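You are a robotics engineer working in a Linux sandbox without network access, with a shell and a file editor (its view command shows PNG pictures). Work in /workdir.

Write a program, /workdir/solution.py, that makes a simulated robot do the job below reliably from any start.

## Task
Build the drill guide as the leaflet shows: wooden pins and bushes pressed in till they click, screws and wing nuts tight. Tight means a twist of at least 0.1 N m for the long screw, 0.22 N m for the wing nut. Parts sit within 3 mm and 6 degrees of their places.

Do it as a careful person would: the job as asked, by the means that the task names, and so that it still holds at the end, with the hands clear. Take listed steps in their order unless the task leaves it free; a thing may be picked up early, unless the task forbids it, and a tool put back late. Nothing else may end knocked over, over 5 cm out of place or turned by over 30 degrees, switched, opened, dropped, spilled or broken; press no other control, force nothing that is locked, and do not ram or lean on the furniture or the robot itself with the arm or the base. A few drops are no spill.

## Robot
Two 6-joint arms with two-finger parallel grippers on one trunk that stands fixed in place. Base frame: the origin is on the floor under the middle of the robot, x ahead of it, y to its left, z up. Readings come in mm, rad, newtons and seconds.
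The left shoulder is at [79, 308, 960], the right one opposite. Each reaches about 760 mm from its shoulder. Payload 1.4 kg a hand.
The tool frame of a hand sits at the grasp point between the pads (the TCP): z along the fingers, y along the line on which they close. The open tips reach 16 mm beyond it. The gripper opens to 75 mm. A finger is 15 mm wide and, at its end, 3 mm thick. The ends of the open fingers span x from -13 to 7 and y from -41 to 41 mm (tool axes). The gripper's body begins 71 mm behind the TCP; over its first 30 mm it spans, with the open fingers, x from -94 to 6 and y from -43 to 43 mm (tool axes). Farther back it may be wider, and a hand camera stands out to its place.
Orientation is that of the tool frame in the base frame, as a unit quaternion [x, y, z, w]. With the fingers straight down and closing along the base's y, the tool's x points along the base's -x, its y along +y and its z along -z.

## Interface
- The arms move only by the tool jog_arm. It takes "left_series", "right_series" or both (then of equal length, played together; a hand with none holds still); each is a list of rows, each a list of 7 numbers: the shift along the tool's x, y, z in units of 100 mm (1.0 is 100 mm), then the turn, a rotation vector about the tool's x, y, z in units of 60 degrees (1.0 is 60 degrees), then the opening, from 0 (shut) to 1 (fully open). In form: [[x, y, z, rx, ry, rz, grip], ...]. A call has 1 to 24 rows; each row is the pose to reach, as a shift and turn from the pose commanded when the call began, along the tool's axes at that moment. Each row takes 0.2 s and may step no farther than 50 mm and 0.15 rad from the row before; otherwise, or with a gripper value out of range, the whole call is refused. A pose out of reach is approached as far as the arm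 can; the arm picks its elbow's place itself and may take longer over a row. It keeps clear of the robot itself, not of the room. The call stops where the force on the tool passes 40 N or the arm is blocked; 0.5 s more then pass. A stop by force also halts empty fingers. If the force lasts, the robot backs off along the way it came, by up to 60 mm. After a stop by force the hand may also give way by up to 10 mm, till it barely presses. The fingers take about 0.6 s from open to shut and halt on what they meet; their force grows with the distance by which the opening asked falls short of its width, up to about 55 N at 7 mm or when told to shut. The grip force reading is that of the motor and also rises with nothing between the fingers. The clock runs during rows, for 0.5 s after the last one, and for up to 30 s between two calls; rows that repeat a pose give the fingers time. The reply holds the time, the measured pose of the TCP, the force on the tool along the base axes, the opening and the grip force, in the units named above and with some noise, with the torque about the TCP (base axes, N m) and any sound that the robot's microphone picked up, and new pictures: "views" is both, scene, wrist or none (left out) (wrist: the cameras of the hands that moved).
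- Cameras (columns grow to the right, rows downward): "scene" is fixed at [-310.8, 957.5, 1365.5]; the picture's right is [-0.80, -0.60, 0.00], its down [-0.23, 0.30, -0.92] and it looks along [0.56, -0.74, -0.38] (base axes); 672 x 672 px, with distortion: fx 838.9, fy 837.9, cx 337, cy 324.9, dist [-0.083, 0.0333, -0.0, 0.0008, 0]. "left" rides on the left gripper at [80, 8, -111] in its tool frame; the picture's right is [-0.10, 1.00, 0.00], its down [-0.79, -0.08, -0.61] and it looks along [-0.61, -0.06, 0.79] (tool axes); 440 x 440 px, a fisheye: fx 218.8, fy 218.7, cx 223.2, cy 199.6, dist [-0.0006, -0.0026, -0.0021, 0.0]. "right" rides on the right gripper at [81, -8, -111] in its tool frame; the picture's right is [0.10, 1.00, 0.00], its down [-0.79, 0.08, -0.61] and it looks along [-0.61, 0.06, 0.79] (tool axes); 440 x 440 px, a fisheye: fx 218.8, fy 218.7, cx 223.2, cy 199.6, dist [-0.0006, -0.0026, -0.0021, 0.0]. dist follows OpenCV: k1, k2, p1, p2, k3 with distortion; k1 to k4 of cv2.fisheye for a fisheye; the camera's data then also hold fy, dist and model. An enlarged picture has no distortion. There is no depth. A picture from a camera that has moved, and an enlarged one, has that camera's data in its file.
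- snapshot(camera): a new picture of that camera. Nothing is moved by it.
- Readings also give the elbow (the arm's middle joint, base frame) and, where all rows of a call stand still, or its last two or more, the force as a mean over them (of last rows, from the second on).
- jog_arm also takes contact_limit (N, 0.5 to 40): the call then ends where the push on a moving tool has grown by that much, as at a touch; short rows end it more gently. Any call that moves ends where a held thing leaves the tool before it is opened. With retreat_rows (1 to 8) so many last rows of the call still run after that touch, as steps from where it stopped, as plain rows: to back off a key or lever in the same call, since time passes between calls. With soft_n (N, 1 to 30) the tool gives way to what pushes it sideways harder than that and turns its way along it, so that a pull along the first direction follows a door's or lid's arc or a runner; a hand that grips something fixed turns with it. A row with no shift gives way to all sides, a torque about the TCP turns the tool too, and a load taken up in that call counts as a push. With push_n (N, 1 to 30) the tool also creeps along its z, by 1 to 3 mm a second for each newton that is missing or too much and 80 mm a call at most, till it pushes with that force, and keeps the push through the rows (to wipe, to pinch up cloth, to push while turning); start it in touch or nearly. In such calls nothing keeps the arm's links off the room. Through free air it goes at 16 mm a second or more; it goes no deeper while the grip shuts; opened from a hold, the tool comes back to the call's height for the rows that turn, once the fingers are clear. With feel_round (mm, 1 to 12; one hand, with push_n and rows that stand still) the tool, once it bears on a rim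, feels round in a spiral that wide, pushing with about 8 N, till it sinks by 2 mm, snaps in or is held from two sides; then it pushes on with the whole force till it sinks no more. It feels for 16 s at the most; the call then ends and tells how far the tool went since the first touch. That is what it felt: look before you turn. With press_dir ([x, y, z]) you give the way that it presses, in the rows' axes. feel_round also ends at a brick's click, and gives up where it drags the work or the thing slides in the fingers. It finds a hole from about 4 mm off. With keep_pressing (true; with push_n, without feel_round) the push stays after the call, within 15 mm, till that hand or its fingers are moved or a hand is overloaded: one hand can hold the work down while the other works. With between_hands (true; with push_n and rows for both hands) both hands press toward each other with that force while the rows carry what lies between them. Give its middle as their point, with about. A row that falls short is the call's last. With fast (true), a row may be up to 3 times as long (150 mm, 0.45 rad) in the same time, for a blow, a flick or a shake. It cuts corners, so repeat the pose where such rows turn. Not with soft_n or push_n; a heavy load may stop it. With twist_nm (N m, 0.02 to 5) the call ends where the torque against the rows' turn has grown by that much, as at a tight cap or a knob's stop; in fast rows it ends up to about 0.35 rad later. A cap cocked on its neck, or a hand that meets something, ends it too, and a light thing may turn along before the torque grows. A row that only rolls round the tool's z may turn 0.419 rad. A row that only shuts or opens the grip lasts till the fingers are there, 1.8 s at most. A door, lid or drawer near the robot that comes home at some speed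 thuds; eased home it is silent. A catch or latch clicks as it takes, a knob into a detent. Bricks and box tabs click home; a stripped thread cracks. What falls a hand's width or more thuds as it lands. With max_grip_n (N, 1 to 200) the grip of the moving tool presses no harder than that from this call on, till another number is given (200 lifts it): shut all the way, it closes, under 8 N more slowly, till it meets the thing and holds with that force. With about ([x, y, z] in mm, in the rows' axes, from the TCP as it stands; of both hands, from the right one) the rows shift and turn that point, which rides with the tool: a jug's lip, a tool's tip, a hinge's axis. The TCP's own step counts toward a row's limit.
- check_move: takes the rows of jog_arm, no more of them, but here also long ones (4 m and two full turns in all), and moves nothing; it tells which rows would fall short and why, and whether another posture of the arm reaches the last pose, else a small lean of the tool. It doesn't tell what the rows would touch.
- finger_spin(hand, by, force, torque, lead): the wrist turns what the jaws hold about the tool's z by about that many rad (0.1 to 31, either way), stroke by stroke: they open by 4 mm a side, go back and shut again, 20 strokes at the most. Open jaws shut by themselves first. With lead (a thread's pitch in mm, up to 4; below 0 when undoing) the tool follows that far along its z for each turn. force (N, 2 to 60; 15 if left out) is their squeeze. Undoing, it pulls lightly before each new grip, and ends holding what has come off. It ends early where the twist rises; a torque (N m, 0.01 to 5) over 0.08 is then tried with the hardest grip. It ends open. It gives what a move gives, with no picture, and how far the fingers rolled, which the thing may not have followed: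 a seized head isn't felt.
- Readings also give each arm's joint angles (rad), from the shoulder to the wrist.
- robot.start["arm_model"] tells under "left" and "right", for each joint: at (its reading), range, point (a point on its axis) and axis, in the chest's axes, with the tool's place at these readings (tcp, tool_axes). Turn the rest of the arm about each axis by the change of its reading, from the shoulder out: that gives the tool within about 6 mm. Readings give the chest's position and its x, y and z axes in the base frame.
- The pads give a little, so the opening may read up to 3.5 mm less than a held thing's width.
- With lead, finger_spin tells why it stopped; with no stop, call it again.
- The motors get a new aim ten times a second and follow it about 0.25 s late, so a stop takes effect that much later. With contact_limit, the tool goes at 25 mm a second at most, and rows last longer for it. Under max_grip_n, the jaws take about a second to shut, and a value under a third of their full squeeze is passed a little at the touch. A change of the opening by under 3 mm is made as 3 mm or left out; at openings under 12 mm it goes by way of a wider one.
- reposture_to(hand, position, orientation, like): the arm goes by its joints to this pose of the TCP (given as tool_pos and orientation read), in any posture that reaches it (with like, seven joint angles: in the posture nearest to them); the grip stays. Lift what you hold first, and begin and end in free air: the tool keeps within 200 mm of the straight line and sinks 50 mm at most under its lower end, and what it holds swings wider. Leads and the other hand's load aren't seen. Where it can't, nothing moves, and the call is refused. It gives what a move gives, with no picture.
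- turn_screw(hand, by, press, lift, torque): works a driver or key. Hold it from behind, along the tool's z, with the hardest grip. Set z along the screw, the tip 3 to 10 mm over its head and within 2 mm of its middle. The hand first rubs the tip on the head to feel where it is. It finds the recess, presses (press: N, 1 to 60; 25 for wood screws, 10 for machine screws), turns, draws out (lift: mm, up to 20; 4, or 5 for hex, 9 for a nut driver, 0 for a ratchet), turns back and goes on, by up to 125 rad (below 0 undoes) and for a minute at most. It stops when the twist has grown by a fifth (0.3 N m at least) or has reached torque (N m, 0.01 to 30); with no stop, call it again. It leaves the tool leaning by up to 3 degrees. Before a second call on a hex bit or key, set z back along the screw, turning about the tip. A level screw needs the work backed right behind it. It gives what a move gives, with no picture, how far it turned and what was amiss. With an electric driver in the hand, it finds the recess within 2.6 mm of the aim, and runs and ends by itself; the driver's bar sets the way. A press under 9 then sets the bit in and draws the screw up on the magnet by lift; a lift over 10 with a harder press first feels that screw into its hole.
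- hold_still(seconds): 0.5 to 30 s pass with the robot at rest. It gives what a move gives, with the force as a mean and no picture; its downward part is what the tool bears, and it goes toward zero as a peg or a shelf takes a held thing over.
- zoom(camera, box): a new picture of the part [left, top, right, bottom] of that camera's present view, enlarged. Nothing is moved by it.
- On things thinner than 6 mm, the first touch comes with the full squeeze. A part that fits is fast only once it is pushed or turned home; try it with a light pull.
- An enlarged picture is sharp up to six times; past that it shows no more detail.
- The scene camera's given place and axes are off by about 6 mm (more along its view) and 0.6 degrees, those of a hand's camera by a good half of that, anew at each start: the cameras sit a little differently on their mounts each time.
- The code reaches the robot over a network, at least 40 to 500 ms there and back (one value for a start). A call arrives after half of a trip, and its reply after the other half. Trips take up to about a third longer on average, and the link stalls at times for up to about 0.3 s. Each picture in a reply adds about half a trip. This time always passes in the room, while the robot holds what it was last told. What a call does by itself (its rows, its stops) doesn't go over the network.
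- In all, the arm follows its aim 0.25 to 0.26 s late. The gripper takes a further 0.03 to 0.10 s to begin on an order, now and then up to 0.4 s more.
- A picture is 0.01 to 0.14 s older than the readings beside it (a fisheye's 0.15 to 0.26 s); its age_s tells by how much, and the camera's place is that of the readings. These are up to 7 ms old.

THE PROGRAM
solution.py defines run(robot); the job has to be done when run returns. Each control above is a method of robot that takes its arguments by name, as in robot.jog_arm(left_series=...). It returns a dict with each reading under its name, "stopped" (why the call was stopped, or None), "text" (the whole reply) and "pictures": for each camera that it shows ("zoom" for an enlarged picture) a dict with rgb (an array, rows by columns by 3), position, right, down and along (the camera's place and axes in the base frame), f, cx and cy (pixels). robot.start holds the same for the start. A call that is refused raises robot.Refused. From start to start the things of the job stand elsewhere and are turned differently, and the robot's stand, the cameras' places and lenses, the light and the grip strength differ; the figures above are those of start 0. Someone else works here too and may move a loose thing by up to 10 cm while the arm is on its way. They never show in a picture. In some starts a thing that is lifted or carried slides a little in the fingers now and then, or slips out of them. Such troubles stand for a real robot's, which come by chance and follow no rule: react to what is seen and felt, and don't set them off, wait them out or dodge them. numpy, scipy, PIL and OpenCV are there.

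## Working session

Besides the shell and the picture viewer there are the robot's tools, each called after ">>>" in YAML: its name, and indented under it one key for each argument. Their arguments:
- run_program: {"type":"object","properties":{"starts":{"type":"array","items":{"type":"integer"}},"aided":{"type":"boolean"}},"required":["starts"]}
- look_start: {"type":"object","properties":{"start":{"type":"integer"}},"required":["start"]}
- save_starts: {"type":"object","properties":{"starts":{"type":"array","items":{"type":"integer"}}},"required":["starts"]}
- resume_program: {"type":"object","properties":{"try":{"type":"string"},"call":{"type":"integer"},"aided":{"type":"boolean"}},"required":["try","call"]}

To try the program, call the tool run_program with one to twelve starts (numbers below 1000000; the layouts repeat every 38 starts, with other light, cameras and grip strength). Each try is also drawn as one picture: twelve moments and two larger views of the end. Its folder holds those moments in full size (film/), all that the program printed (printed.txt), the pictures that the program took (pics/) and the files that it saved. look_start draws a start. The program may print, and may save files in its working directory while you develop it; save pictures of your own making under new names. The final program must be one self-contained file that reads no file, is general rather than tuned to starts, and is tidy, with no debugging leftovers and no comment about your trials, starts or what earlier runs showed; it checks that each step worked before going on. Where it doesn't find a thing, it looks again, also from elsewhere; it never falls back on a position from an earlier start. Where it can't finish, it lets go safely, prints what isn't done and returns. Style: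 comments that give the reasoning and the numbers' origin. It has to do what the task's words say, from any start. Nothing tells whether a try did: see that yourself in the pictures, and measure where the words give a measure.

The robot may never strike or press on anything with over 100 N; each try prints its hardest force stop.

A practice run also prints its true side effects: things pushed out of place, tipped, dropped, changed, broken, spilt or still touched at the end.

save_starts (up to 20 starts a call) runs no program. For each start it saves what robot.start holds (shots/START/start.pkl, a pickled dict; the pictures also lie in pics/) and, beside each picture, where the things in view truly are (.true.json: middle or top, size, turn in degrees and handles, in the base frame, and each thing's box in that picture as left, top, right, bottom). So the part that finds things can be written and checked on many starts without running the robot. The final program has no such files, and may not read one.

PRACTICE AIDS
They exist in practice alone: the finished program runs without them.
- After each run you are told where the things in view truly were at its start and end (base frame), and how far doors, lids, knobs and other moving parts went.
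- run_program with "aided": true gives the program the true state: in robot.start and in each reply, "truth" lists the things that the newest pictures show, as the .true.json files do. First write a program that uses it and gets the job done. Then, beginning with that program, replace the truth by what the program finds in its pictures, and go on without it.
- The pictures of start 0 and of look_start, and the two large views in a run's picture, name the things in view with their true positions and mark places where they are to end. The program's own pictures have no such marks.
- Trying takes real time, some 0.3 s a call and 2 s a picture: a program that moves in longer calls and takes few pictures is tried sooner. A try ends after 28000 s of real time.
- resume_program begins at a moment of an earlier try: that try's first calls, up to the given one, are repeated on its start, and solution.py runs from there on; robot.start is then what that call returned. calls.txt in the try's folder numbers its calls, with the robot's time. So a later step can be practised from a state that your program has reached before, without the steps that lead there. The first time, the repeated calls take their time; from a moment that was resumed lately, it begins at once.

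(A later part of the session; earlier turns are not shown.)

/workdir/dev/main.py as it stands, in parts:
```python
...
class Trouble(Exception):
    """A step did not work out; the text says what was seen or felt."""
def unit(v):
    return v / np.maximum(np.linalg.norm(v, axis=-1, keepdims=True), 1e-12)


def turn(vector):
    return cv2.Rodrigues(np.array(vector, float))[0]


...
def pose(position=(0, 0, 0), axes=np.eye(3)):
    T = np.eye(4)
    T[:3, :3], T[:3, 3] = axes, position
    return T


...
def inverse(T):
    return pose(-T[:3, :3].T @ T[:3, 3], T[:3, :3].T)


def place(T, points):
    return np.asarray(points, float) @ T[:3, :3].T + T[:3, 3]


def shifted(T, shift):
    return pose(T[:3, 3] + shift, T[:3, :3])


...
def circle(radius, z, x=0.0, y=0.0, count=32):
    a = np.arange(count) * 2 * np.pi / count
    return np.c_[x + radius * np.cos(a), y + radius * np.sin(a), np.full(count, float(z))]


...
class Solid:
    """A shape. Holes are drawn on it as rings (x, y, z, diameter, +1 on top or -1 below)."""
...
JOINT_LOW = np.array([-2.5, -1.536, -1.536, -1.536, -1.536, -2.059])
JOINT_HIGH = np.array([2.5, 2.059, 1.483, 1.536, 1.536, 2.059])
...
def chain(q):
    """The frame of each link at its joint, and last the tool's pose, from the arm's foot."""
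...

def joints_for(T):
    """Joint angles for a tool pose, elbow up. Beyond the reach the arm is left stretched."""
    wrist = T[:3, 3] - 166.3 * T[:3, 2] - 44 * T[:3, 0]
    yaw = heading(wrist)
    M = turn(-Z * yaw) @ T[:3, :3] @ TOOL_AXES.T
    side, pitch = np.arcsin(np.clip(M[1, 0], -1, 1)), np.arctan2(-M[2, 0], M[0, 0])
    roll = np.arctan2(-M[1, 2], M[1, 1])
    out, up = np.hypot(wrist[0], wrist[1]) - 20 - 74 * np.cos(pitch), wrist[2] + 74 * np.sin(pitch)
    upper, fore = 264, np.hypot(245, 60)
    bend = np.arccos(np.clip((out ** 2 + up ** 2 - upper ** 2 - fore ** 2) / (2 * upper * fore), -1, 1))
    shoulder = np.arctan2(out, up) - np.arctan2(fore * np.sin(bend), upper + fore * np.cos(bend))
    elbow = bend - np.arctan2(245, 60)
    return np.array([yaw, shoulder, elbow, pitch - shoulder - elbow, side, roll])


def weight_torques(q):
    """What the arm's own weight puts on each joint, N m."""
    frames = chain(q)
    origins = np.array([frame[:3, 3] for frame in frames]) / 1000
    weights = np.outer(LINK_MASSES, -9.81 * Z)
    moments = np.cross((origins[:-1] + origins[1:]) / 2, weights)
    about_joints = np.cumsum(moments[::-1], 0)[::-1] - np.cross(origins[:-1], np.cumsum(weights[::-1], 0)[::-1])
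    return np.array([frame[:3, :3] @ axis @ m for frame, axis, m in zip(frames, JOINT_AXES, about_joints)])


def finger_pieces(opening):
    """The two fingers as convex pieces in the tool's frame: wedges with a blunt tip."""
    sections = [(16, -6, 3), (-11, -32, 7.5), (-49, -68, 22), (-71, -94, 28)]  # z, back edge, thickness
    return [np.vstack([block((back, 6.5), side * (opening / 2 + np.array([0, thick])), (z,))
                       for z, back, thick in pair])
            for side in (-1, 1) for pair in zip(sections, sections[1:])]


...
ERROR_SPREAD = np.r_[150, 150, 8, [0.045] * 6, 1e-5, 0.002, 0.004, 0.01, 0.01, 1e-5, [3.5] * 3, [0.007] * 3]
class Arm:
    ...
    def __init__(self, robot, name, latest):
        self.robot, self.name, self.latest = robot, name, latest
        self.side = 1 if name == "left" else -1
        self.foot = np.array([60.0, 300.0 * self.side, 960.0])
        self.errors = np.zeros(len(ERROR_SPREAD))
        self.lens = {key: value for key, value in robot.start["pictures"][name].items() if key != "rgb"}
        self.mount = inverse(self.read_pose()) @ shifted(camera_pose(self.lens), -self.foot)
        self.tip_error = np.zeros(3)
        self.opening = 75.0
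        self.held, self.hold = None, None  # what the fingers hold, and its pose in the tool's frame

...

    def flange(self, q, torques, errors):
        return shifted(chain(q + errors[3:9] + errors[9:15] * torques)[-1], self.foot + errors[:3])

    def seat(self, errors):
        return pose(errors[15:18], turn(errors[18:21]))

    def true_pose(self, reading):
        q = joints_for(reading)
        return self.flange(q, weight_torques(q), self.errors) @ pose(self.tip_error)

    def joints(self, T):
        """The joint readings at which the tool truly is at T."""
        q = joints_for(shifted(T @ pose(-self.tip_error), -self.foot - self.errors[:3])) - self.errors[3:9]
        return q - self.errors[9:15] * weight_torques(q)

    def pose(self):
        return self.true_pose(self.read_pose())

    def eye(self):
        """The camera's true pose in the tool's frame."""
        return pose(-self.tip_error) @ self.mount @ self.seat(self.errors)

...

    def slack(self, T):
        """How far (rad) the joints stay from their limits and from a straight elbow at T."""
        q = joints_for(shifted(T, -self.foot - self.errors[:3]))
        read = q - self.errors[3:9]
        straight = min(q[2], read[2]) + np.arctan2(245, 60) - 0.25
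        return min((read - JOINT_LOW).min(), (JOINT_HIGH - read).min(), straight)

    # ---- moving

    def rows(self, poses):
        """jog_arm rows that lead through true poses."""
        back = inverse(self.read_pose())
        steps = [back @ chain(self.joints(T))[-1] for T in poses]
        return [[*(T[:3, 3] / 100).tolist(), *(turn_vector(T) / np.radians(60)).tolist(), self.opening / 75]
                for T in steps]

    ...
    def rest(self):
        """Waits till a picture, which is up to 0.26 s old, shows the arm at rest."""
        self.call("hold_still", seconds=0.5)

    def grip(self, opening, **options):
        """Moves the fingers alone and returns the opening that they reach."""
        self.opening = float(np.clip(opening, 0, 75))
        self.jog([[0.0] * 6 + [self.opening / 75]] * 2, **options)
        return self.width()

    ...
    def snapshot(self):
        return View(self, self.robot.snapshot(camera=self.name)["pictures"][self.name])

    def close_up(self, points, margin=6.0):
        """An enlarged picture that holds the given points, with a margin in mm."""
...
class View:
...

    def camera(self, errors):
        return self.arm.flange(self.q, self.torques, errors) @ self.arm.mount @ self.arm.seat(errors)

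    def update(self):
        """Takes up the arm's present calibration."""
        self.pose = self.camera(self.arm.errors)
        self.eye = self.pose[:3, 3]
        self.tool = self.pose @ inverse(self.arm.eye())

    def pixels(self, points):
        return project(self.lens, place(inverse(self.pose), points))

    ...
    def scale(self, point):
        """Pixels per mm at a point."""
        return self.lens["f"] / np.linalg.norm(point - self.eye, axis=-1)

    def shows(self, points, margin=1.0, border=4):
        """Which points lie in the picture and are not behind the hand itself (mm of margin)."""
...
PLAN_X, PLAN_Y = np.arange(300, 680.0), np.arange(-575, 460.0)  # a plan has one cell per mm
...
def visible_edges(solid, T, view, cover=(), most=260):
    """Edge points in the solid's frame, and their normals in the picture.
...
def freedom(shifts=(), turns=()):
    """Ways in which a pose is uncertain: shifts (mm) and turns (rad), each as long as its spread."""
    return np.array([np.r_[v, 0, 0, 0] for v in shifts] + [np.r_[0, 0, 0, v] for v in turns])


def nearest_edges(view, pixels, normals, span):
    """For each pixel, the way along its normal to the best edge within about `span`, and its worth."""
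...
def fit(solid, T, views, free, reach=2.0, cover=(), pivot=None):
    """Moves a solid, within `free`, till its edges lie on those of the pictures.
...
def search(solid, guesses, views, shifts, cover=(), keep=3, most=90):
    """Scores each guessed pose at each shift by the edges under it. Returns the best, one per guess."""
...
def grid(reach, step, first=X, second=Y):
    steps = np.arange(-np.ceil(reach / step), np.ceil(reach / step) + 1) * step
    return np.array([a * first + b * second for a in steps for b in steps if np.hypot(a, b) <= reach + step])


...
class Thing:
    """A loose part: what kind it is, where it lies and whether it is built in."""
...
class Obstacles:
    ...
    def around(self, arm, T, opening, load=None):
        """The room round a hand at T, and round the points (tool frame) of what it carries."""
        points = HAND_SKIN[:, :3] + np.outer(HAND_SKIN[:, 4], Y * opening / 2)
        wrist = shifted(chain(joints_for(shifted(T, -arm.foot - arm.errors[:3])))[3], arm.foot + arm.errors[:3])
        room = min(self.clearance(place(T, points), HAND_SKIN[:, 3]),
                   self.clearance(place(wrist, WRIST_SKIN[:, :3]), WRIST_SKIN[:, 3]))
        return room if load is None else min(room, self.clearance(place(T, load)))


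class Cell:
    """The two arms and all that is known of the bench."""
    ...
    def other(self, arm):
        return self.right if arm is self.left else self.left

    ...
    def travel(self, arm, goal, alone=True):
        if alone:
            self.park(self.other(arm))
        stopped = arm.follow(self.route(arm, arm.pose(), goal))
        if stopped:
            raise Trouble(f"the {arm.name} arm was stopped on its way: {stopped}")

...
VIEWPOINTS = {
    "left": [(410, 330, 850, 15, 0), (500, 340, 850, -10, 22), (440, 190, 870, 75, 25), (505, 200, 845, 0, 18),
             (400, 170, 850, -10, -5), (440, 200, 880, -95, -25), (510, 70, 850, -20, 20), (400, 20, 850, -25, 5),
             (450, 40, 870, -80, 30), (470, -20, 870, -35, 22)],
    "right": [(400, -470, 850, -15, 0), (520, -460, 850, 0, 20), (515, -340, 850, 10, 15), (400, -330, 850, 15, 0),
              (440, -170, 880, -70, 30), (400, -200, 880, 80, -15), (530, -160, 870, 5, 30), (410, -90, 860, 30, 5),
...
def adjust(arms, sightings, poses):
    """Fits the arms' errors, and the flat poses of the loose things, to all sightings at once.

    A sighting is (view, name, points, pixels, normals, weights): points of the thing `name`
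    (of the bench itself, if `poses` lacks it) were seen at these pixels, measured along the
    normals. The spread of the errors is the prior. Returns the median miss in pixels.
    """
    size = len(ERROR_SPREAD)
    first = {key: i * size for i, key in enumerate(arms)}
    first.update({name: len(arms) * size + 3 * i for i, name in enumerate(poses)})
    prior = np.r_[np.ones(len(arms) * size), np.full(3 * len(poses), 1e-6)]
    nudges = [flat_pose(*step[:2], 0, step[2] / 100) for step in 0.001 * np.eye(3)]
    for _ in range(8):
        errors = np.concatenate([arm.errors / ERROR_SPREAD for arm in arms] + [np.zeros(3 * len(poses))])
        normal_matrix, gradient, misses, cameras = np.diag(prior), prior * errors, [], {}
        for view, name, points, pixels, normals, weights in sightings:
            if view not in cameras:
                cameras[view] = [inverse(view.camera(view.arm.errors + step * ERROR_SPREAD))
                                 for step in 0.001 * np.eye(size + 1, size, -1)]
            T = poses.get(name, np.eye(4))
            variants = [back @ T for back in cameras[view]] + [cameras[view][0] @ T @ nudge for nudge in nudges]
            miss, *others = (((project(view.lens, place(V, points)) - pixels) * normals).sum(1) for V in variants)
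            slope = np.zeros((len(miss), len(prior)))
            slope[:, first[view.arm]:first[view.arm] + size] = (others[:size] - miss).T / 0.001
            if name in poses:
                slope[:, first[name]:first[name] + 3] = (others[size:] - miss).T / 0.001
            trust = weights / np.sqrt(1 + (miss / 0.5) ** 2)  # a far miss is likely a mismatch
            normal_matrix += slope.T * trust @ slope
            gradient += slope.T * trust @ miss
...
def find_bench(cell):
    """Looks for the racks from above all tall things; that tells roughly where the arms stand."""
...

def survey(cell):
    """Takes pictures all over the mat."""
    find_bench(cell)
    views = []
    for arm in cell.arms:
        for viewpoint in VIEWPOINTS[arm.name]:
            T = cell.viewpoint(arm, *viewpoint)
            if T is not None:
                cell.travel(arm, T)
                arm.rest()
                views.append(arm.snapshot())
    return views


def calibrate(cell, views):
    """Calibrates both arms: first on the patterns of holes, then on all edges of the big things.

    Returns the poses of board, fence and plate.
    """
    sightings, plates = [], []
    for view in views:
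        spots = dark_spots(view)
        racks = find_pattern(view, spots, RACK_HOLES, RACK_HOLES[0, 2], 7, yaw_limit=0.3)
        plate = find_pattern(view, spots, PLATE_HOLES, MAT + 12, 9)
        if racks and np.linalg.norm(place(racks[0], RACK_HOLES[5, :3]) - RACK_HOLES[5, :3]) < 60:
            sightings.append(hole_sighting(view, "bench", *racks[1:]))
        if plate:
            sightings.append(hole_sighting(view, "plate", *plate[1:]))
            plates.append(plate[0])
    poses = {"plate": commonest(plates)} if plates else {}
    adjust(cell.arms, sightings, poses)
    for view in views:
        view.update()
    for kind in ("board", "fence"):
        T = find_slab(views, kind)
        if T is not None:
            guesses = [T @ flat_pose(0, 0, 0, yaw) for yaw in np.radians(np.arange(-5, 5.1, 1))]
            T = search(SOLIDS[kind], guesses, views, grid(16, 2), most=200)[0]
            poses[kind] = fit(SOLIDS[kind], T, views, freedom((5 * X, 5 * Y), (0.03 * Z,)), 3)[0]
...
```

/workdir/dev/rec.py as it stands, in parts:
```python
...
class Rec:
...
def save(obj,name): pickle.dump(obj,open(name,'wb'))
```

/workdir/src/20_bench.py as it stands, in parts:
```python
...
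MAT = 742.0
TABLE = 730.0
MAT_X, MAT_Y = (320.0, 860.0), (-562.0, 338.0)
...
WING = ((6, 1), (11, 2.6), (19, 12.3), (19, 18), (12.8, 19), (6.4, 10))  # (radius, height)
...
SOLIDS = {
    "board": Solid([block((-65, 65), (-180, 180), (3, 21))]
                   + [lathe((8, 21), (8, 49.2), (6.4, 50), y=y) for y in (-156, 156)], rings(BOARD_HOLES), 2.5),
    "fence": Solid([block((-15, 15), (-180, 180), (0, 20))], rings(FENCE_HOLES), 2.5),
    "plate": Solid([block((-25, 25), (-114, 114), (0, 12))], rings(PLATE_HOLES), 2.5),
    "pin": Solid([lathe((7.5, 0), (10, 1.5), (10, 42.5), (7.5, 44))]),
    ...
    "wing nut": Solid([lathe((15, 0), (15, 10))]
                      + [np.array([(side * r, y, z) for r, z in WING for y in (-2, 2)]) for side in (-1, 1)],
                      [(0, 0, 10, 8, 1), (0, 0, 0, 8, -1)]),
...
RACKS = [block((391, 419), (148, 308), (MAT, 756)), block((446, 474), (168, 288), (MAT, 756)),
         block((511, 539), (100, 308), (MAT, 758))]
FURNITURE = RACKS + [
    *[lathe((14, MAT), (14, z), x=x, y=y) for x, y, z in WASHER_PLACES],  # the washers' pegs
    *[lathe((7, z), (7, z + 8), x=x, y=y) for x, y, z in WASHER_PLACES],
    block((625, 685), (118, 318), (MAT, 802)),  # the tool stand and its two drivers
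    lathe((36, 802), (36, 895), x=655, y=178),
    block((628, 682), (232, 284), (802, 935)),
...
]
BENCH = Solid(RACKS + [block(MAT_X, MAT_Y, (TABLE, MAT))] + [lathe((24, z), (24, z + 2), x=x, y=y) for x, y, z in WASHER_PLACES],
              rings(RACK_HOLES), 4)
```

View /tmp/m.png

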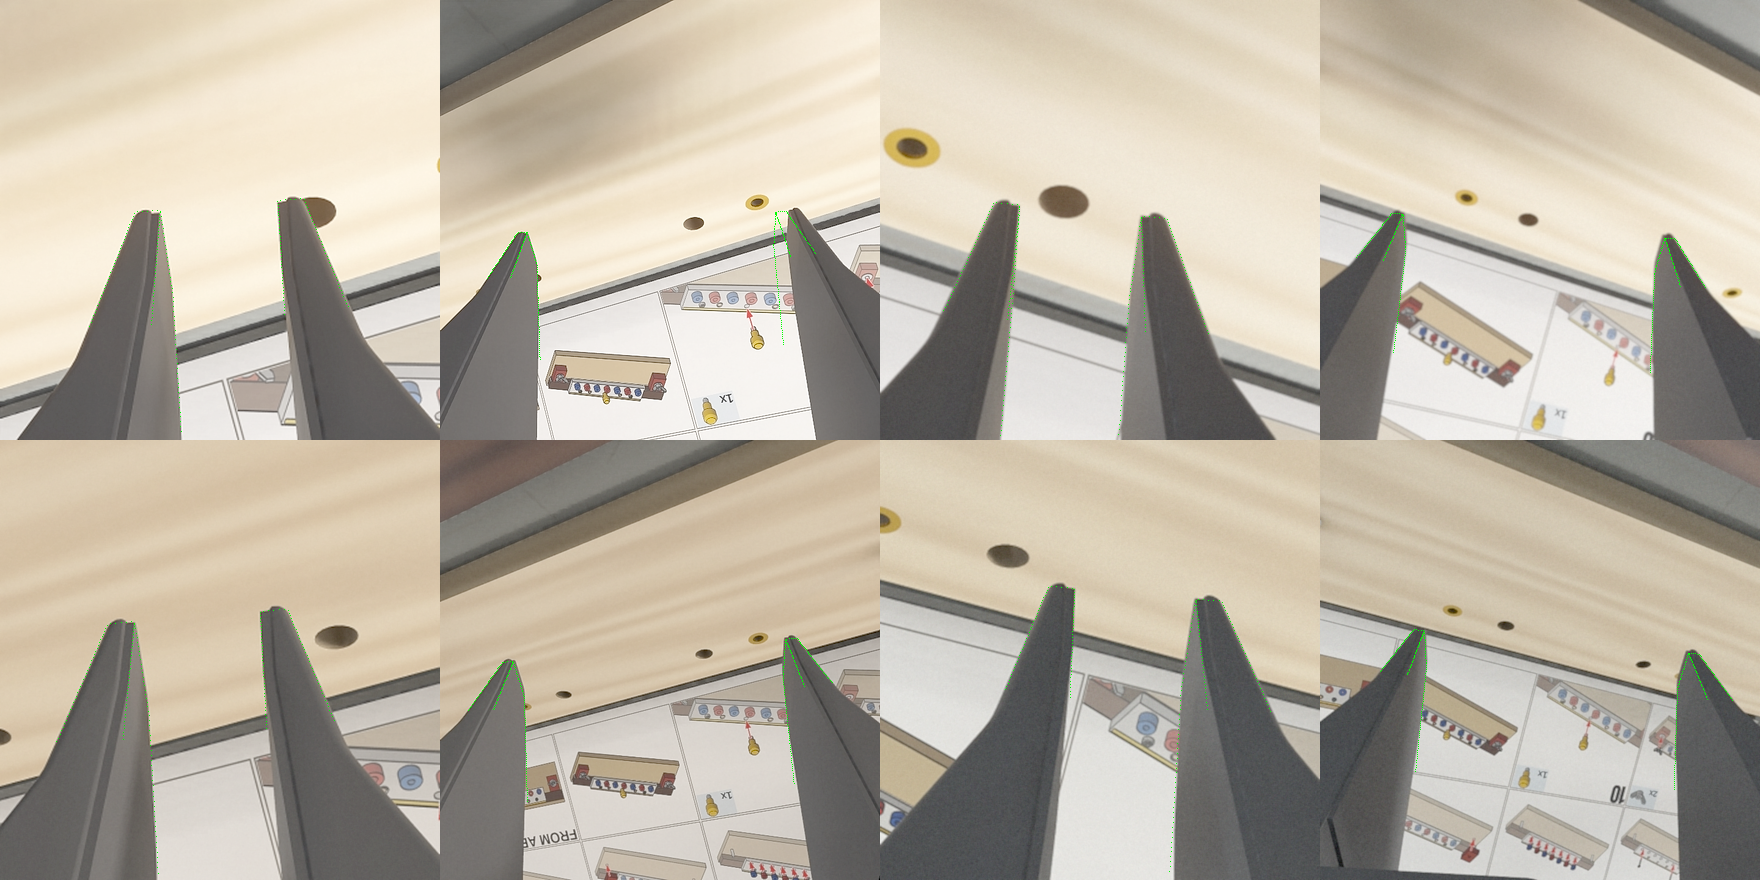

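```bash
cd /workdir/src; python - <<'EOF'
s=open('30_arm.py').read()
i=s.index('def joints_for'); j=s.index('def weight_torques')
s=s[:i]+'''def joints_for(T):
    """Joint angles for a tool pose (or a stack of them), elbow up. Out of reach, the arm is stretched."""
    wrist = T[..., :3, 3] - 166.3 * T[..., :3, 2] - 44 * T[..., :3, 0]
    yaw = np.arctan2(wrist[..., 1], wrist[..., 0])
    cos, sin = np.cos(yaw)[..., None], np.sin(yaw)[..., None]
    outward, sideways = cos * T[..., 0, :3] + sin * T[..., 1, :3], cos * T[..., 1, :3] - sin * T[..., 0, :3]
    side, roll = np.arcsin(np.clip(sideways[..., 2], -1, 1)), np.arctan2(sideways[..., 0], sideways[..., 1])
    pitch = np.arctan2(-T[..., 2, 2], outward[..., 2])
    out, up = np.hypot(wrist[..., 0], wrist[..., 1]) - 20 - 74 * np.cos(pitch), wrist[..., 2] + 74 * np.sin(pitch)
    upper, fore = 264, np.hypot(245, 60)
    bend = np.arccos(np.clip((out ** 2 + up ** 2 - upper ** 2 - fore ** 2) / (2 * upper * fore), -1, 1))
    shoulder = np.arctan2(out, up) - np.arctan2(fore * np.sin(bend), upper + fore * np.cos(bend))
    elbow = bend - np.arctan2(245, 60)
    return np.stack([yaw, shoulder, elbow, pitch - shoulder - elbow, side, roll], -1)


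'''+s[j:]
s=s.replace("        self.tip_error = np.zeros(3)\n","")
s=s.replace(" @ pose(self.tip_error)","").replace("T @ pose(-self.tip_error)","T").replace("pose(-self.tip_error) @ ","")
i=s.index('    def slack'); j=s.index('    # ---- moving')
s=s[:i]+'''    def slack(self, T):
        """How far (rad) the joints stay from their limits and from a straight elbow at T."""
        q = joints_for(pose(-self.base()) @ T)
        read = q - self.errors[3:9] - self.errors[9:15] * USUAL_TORQUES
        straight = np.minimum(q[..., 2], read[..., 2]) + np.arctan2(245, 60) - 0.25
        return np.minimum(np.minimum(read - JOINT_LOW, JOINT_HIGH - read).min(-1), straight)

'''+s[j:]
s=s.replace("    def flange(self","    def base(self):\n        return self.foot + self.errors[:3]\n\n    def flange(self")
s=s.replace("shifted(T, -self.foot - self.errors[:3])","shifted(T, -self.base())")
s=s.replace("def finger_pieces","USUAL_TORQUES = weight_torques([0, 0.7, -0.2, 0.9, 0, 0])  # at work over the mat\n\n\ndef finger_pieces")
open('30_arm.py','w').write(s)
s=open('50_cell.py').read()
s=s.replace("-arm.foot - arm.errors[:3]","-arm.base()").replace("arm.foot + arm.errors[:3]","arm.base()")
open('50_cell.py','w').write(s)

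s=open('40_views.py').read()
i=s.index('    def camera(self'); j=s.index('    def pixels(')
s=s[:i]+'''    def update(self):
        """Takes up the arm's present calibration."""
        self.tool = self.arm.flange(self.q, self.torques, self.arm.errors)
        self.pose = self.tool @ self.arm.eye()
        self.eye = self.pose[:3, 3]

'''+s[j:]
open('40_views.py','w').write(s)

s=open('55_survey.py').read()
s=s.replace("""            if view not in cameras:
                cameras[view] = [inverse(view.camera(view.arm.errors + step * ERROR_SPREAD))
                                 for step in 0.001 * np.eye(size + 1, size, -1)]
""","""            if view not in cameras:
                varied = view.arm.errors + 0.001 * np.eye(size + 1, size, -1) * ERROR_SPREAD
                cameras[view] = [inverse((np.eye(4) if name == "hand" else view.arm.flange(view.q, view.torques, e))
                                         @ view.arm.mount @ view.arm.seat(e)) for e in varied]
""")
s=s.replace("(of the bench itself, if `poses` lacks it)","(one in `poses`, the \"bench\" or the \"hand\")")
i=s.index('def survey(')
s=s[:i]+'''def finger_sightings(arm):
    """The fingertips at two openings: the known way between them tells how far off they are."""
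    sightings, offset = [], np.eye(4)
    for opening in (14, 45, 75):
        tips = Solid(finger_pieces(arm.grip(opening))[::3], spacing=0.6)
        tips.samples = tips.samples[tips.samples[:, 2] > -6]
        arm.rest()
        view = arm.close_up(place(arm.pose(), tips.samples[:, :3]), 8)
        T = search(tips, [view.tool @ offset], [view], grid(2 if sightings else 10, 0.7, *view.pose[:3, :2].T), None)[0]
        T, support = fit(tips, T, [view], freedom(4 * np.eye(3)), 2, None)
        if support < 0.4:
            raise Trouble(f"the {arm.name} camera does not show its fingertips")
        offset = inverse(view.tool) @ T
        points, normals = visible_edges(tips, T, view, None)
        pixels = view.pixels(place(T, points))
        way, worth = nearest_edges(view, pixels, normals, 1.5)
        sightings.append((view, "hand", points, pixels + way[:, None] * normals, normals, worth ** 2))
    return sightings


def survey(cell):
    """Takes pictures all over the mat, and of the fingertips against the pale board."""
    find_bench(cell)
    views, fingers = [], []
    for arm in cell.arms:
        for viewpoint in VIEWPOINTS[arm.name]:
            T = cell.viewpoint(arm, *viewpoint)
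            if T is not None:
                cell.travel(arm, T)
                arm.rest()
                views.append(arm.snapshot())
        cell.travel(arm, cell.viewpoint(arm, 500, 60 * arm.side - 112, 850, -25 * arm.side, 15))
        fingers += finger_sightings(arm)
    return views, fingers


'''+s[s.index('def calibrate('):]
s=s.replace("def calibrate(cell, views):","def calibrate(cell, views, fingers):").replace("adjust(cell.arms, sightings, poses)","adjust(cell.arms, sightings + fingers, poses)")
open('55_survey.py','w').write(s)

s=open('20_bench.py').read()
s=s.replace("np.array([(side * r, y, z) for r, z in WING for y in (-2, 2)])","np.array([(x, side * r, z) for r, z in WING for x in (-2, 2)])")
open('20_bench.py','w').write(s)
EOF
cat > 60_parts.py <<'EOF'
# ======================================================================================
# Finding the loose parts
# ======================================================================================

# The tilts (degrees from upright) at which each kind can rest: on an end, on its side,
# on head and tip, or leaning on something.
TILTS = {
    "blue bush": (0, 25, 48, 72, 90, 180), "red bush": (0, 25, 48, 72, 90, 180),
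    "index pin": (0, 30, 55, 75, 90, 180), "screw": (86, 70, 100), "pin": (90, 0),
    "wing nut": (90, 0, 120, 180), "stop block": (0,), "washer": (0,), "fence": (0,), "plate": (0,),
}
ROUND = {"blue bush", "red bush", "index pin", "screw", "pin", "washer"}


def floor_at(cell, points, *without):
    """The height of what lies under each point: table, mat, or a slab lying on the mat."""
    on_mat = (points[:, 0] > MAT_X[0]) & (points[:, 1] > MAT_Y[0]) & (points[:, 1] < MAT_Y[1])
    height = np.where(on_mat, MAT, TABLE)
    for thing in cell.things:
        if thing.kind in ("board", "fence", "plate") and thing not in without:
            corners = thing.solid.parts[0]
            local = place(inverse(thing.pose), points)
            top = thing.pose[2, 3] + corners[:, 2].max()
            above = (abs(local[:, :2]) < corners[:, :2].max(0)).all(1) & (points[:, 2] > top - 6)
            height = np.where(above, np.maximum(height, top), height)
    return height


def resting(cell, kind, middle, tilt, yaw, *without):
    """A part tilted about its y axis, turned (degrees), and let down at a place till it touches."""
    solid = SOLIDS[kind]
    T = pose(middle, turn(Z * np.radians(yaw)) @ turn(Y * np.radians(tilt))) @ pose(-solid.middle)
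    corners = place(T, solid.corners)
    floor = floor_at(cell, corners * (1, 1, 0) + Z * middle[2], *without)
    return shifted(T, Z * (floor - corners[:, 2]).max())


def rest_poses(cell, kind, middle, *without):
    """All the ways in which a part may rest about a place."""
    step = {"screw": 5, "stop block": 6}.get(kind, 15)
    poses = []
    for tilt in TILTS[kind]:
        level = tilt % 180 == 0
        yaws = [0] if level and kind in ROUND else range(0, 180 if level else 360, step)
        poses += [resting(cell, kind, middle, tilt, yaw, *without) for yaw in yaws]
    return poses


def tilt_of(T):
    return np.degrees(np.arccos(np.clip(T[2, 2], -1, 1)))


def resting_freedom(kind, T):
    """How a resting part's pose is uncertain. Its height is known about as well as the camera's."""
    turns = [] if kind in ROUND else [0.15 * Z]
    if 10 < tilt_of(T) < 170:
        turns = [0.15 * Z, 0.1 * unit(np.cross(Z, T[:3, 2]))] + ([] if kind in ROUND else [0.12 * T[:3, 2]])
    return freedom((4 * X, 4 * Y, 0.6 * Z), turns)


def neighbours(cell, thing, middle, reach=70):
    """What may hide a part at this place, for `cover`."""
    near = [other for other in cell.things if other is not thing
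            and np.linalg.norm(other.middle - middle) < other.solid.radius + reach]
    return [(other.solid, other.pose) for other in near] + [(RACK_SHAPES, np.eye(4))]


def recognise(cell, kind, middle, views, reach, step, thing=None):
    """The rest pose near a place that the pictures bear out best, and how well they do."""
    solid, cover = SOLIDS[kind], neighbours(cell, thing, middle)
    guesses = search(solid, rest_poses(cell, kind, middle, thing), views, grid(reach, step), cover, keep=5)
    fits = [fit(solid, T, views, resting_freedom(kind, T), 1.5 * step, cover) for T in guesses]
    return max(fits, key=lambda result: result[1])


def footprint(pieces, margin):
    """The cells of a plan that lie under convex pieces or within a margin of them."""
    mask = np.zeros((len(PLAN_X), len(PLAN_Y)), np.uint8)
    for corners in pieces:
        cells = np.rint(corners[:, 1::-1] - (PLAN_Y[0], PLAN_X[0])).astype(np.int32)
        cv2.fillConvexPoly(mask, cv2.convexHull(cells), 1)
    return cv2.distanceTransform(1 - mask, cv2.DIST_L2, 5) <= margin


def peaks(values, spacing, least, most):
    """The places of the highest values of a plan, a spacing apart."""
    values, found = values.copy(), []
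    while len(found) < most and values.max() > least:
        i, j = np.unravel_index(values.argmax(), values.shape)
        found.append(np.array([PLAN_X[i], PLAN_Y[j], MAT + 10]))
        cv2.circle(values, (int(j), int(i)), spacing, 0, -1)
    return found


def likely_places(cell, kind, plan, most):
    """Where a plan shows the colour of this kind; for bare metal, where the mat is not smooth."""
    red, green, blue = plan.transpose(2, 0, 1)
    known = [place(thing.pose, part) for thing in cell.things for part in thing.solid.parts]
    if kind in ("screw", "wing nut", "washer"):
        rough = cv2.GaussianBlur(green, (0, 0), 1) - cv2.GaussianBlur(green, (0, 0), 4)
        values = abs(rough) + 0.7 * np.clip(blue - (red + green) / 2, 0, 0.25)
        values *= ~footprint(known + FURNITURE, 5) & (PLAN_X[:, None] > MAT_X[0] + 2)
        return peaks(cv2.GaussianBlur(values.astype(np.float32), (0, 0), 6), 28, 0.02, most)
    colour = {"blue bush": np.minimum(blue - red - 0.45, blue - green - 0.15),
              "index pin": np.minimum(green - blue - 0.65, 0.4 - red + green),
              "pin": np.minimum(red - blue - 0.25, green)}.get(kind, red - green - 0.55) > 0
    colour &= ~footprint(known + FURNITURE[len(RACKS):], 1)
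    wide = cv2.morphologyEx(colour.astype(np.uint8), cv2.MORPH_OPEN, cv2.getStructuringElement(cv2.MORPH_ELLIPSE, (29, 29)))
    if kind == "stop block":
        return peaks(cv2.GaussianBlur(wide.astype(np.float32), (0, 0), 12), 30, 0.4, most)
    if kind == "red bush":
        colour &= cv2.dilate(wide, np.ones((17, 17))) == 0
    return peaks(cv2.GaussianBlur(colour.astype(np.float32), (0, 0), 5), 17, 0.2, most)


def best_views(views, point, count=3):
    around = point + circle(12, 0, count=6)
    merit = [view.shows(around).mean() ** 2 * view.scale(point) * unit(view.eye - point)[2] for view in views]
    return [views[i] for i in np.argsort(merit)[::-1][:count] if merit[i] > 0.6 * max(merit) > 0]


def find_parts(cell, kind, count, views, plan):
    """Up to `count` parts of a kind that the cell does not know of yet, the clearest first."""
    found = []
    for middle in likely_places(cell, kind, plan, count + 4):
        chosen = best_views(views, middle)
        if chosen:
            found.append(recognise(cell, kind, middle, chosen, 14, 1.5))
    things = []
    for T, support in sorted(found, key=lambda result: -result[1]):
        thing = Thing(kind, T)
        thing.support = support
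        if all(np.linalg.norm(thing.middle - other.middle) > 14 for other in things + cell.things):
            things.append(thing)
    return things


EOF
python - <<'EOF'
s=open('20_bench.py').read()
s=s.replace("BENCH = Solid(","RACK_SHAPES = Solid(RACKS, spacing=10)\nBENCH = Solid(")
open('20_bench.py','w').write(s)
EOF
cd ..; python build.py; cat > solution.py <<'EOF'
import sys,time; sys.path.insert(0,'/workdir/dev')
from main import *
from rec import *
def run(robot):
    robot=Rec(robot); t=time.time(); cell=Cell(robot)
    views,fingers=survey(cell)
    for v in views+[f[0] for f in fingers]: v.field=None
    save(dict(cell=cell,views=views,fingers=fingers,truth=robot.truth,n=robot.n),'survey.pk')
EOF
cd dev; python - <<'EOF'
from dbg import *
rng=np.random.default_rng(0); q=rng.uniform(-.9,.9,(5,6)); T=np.array([chain(x)[-1] for x in q]); print(abs(joints_for(T)-q).max(), joints_for(T[0])-q[0])
EOF
```

```text
3.141592653589793 [-3.14  0.22  0.07  0.79 -1.13 -3.14]
```

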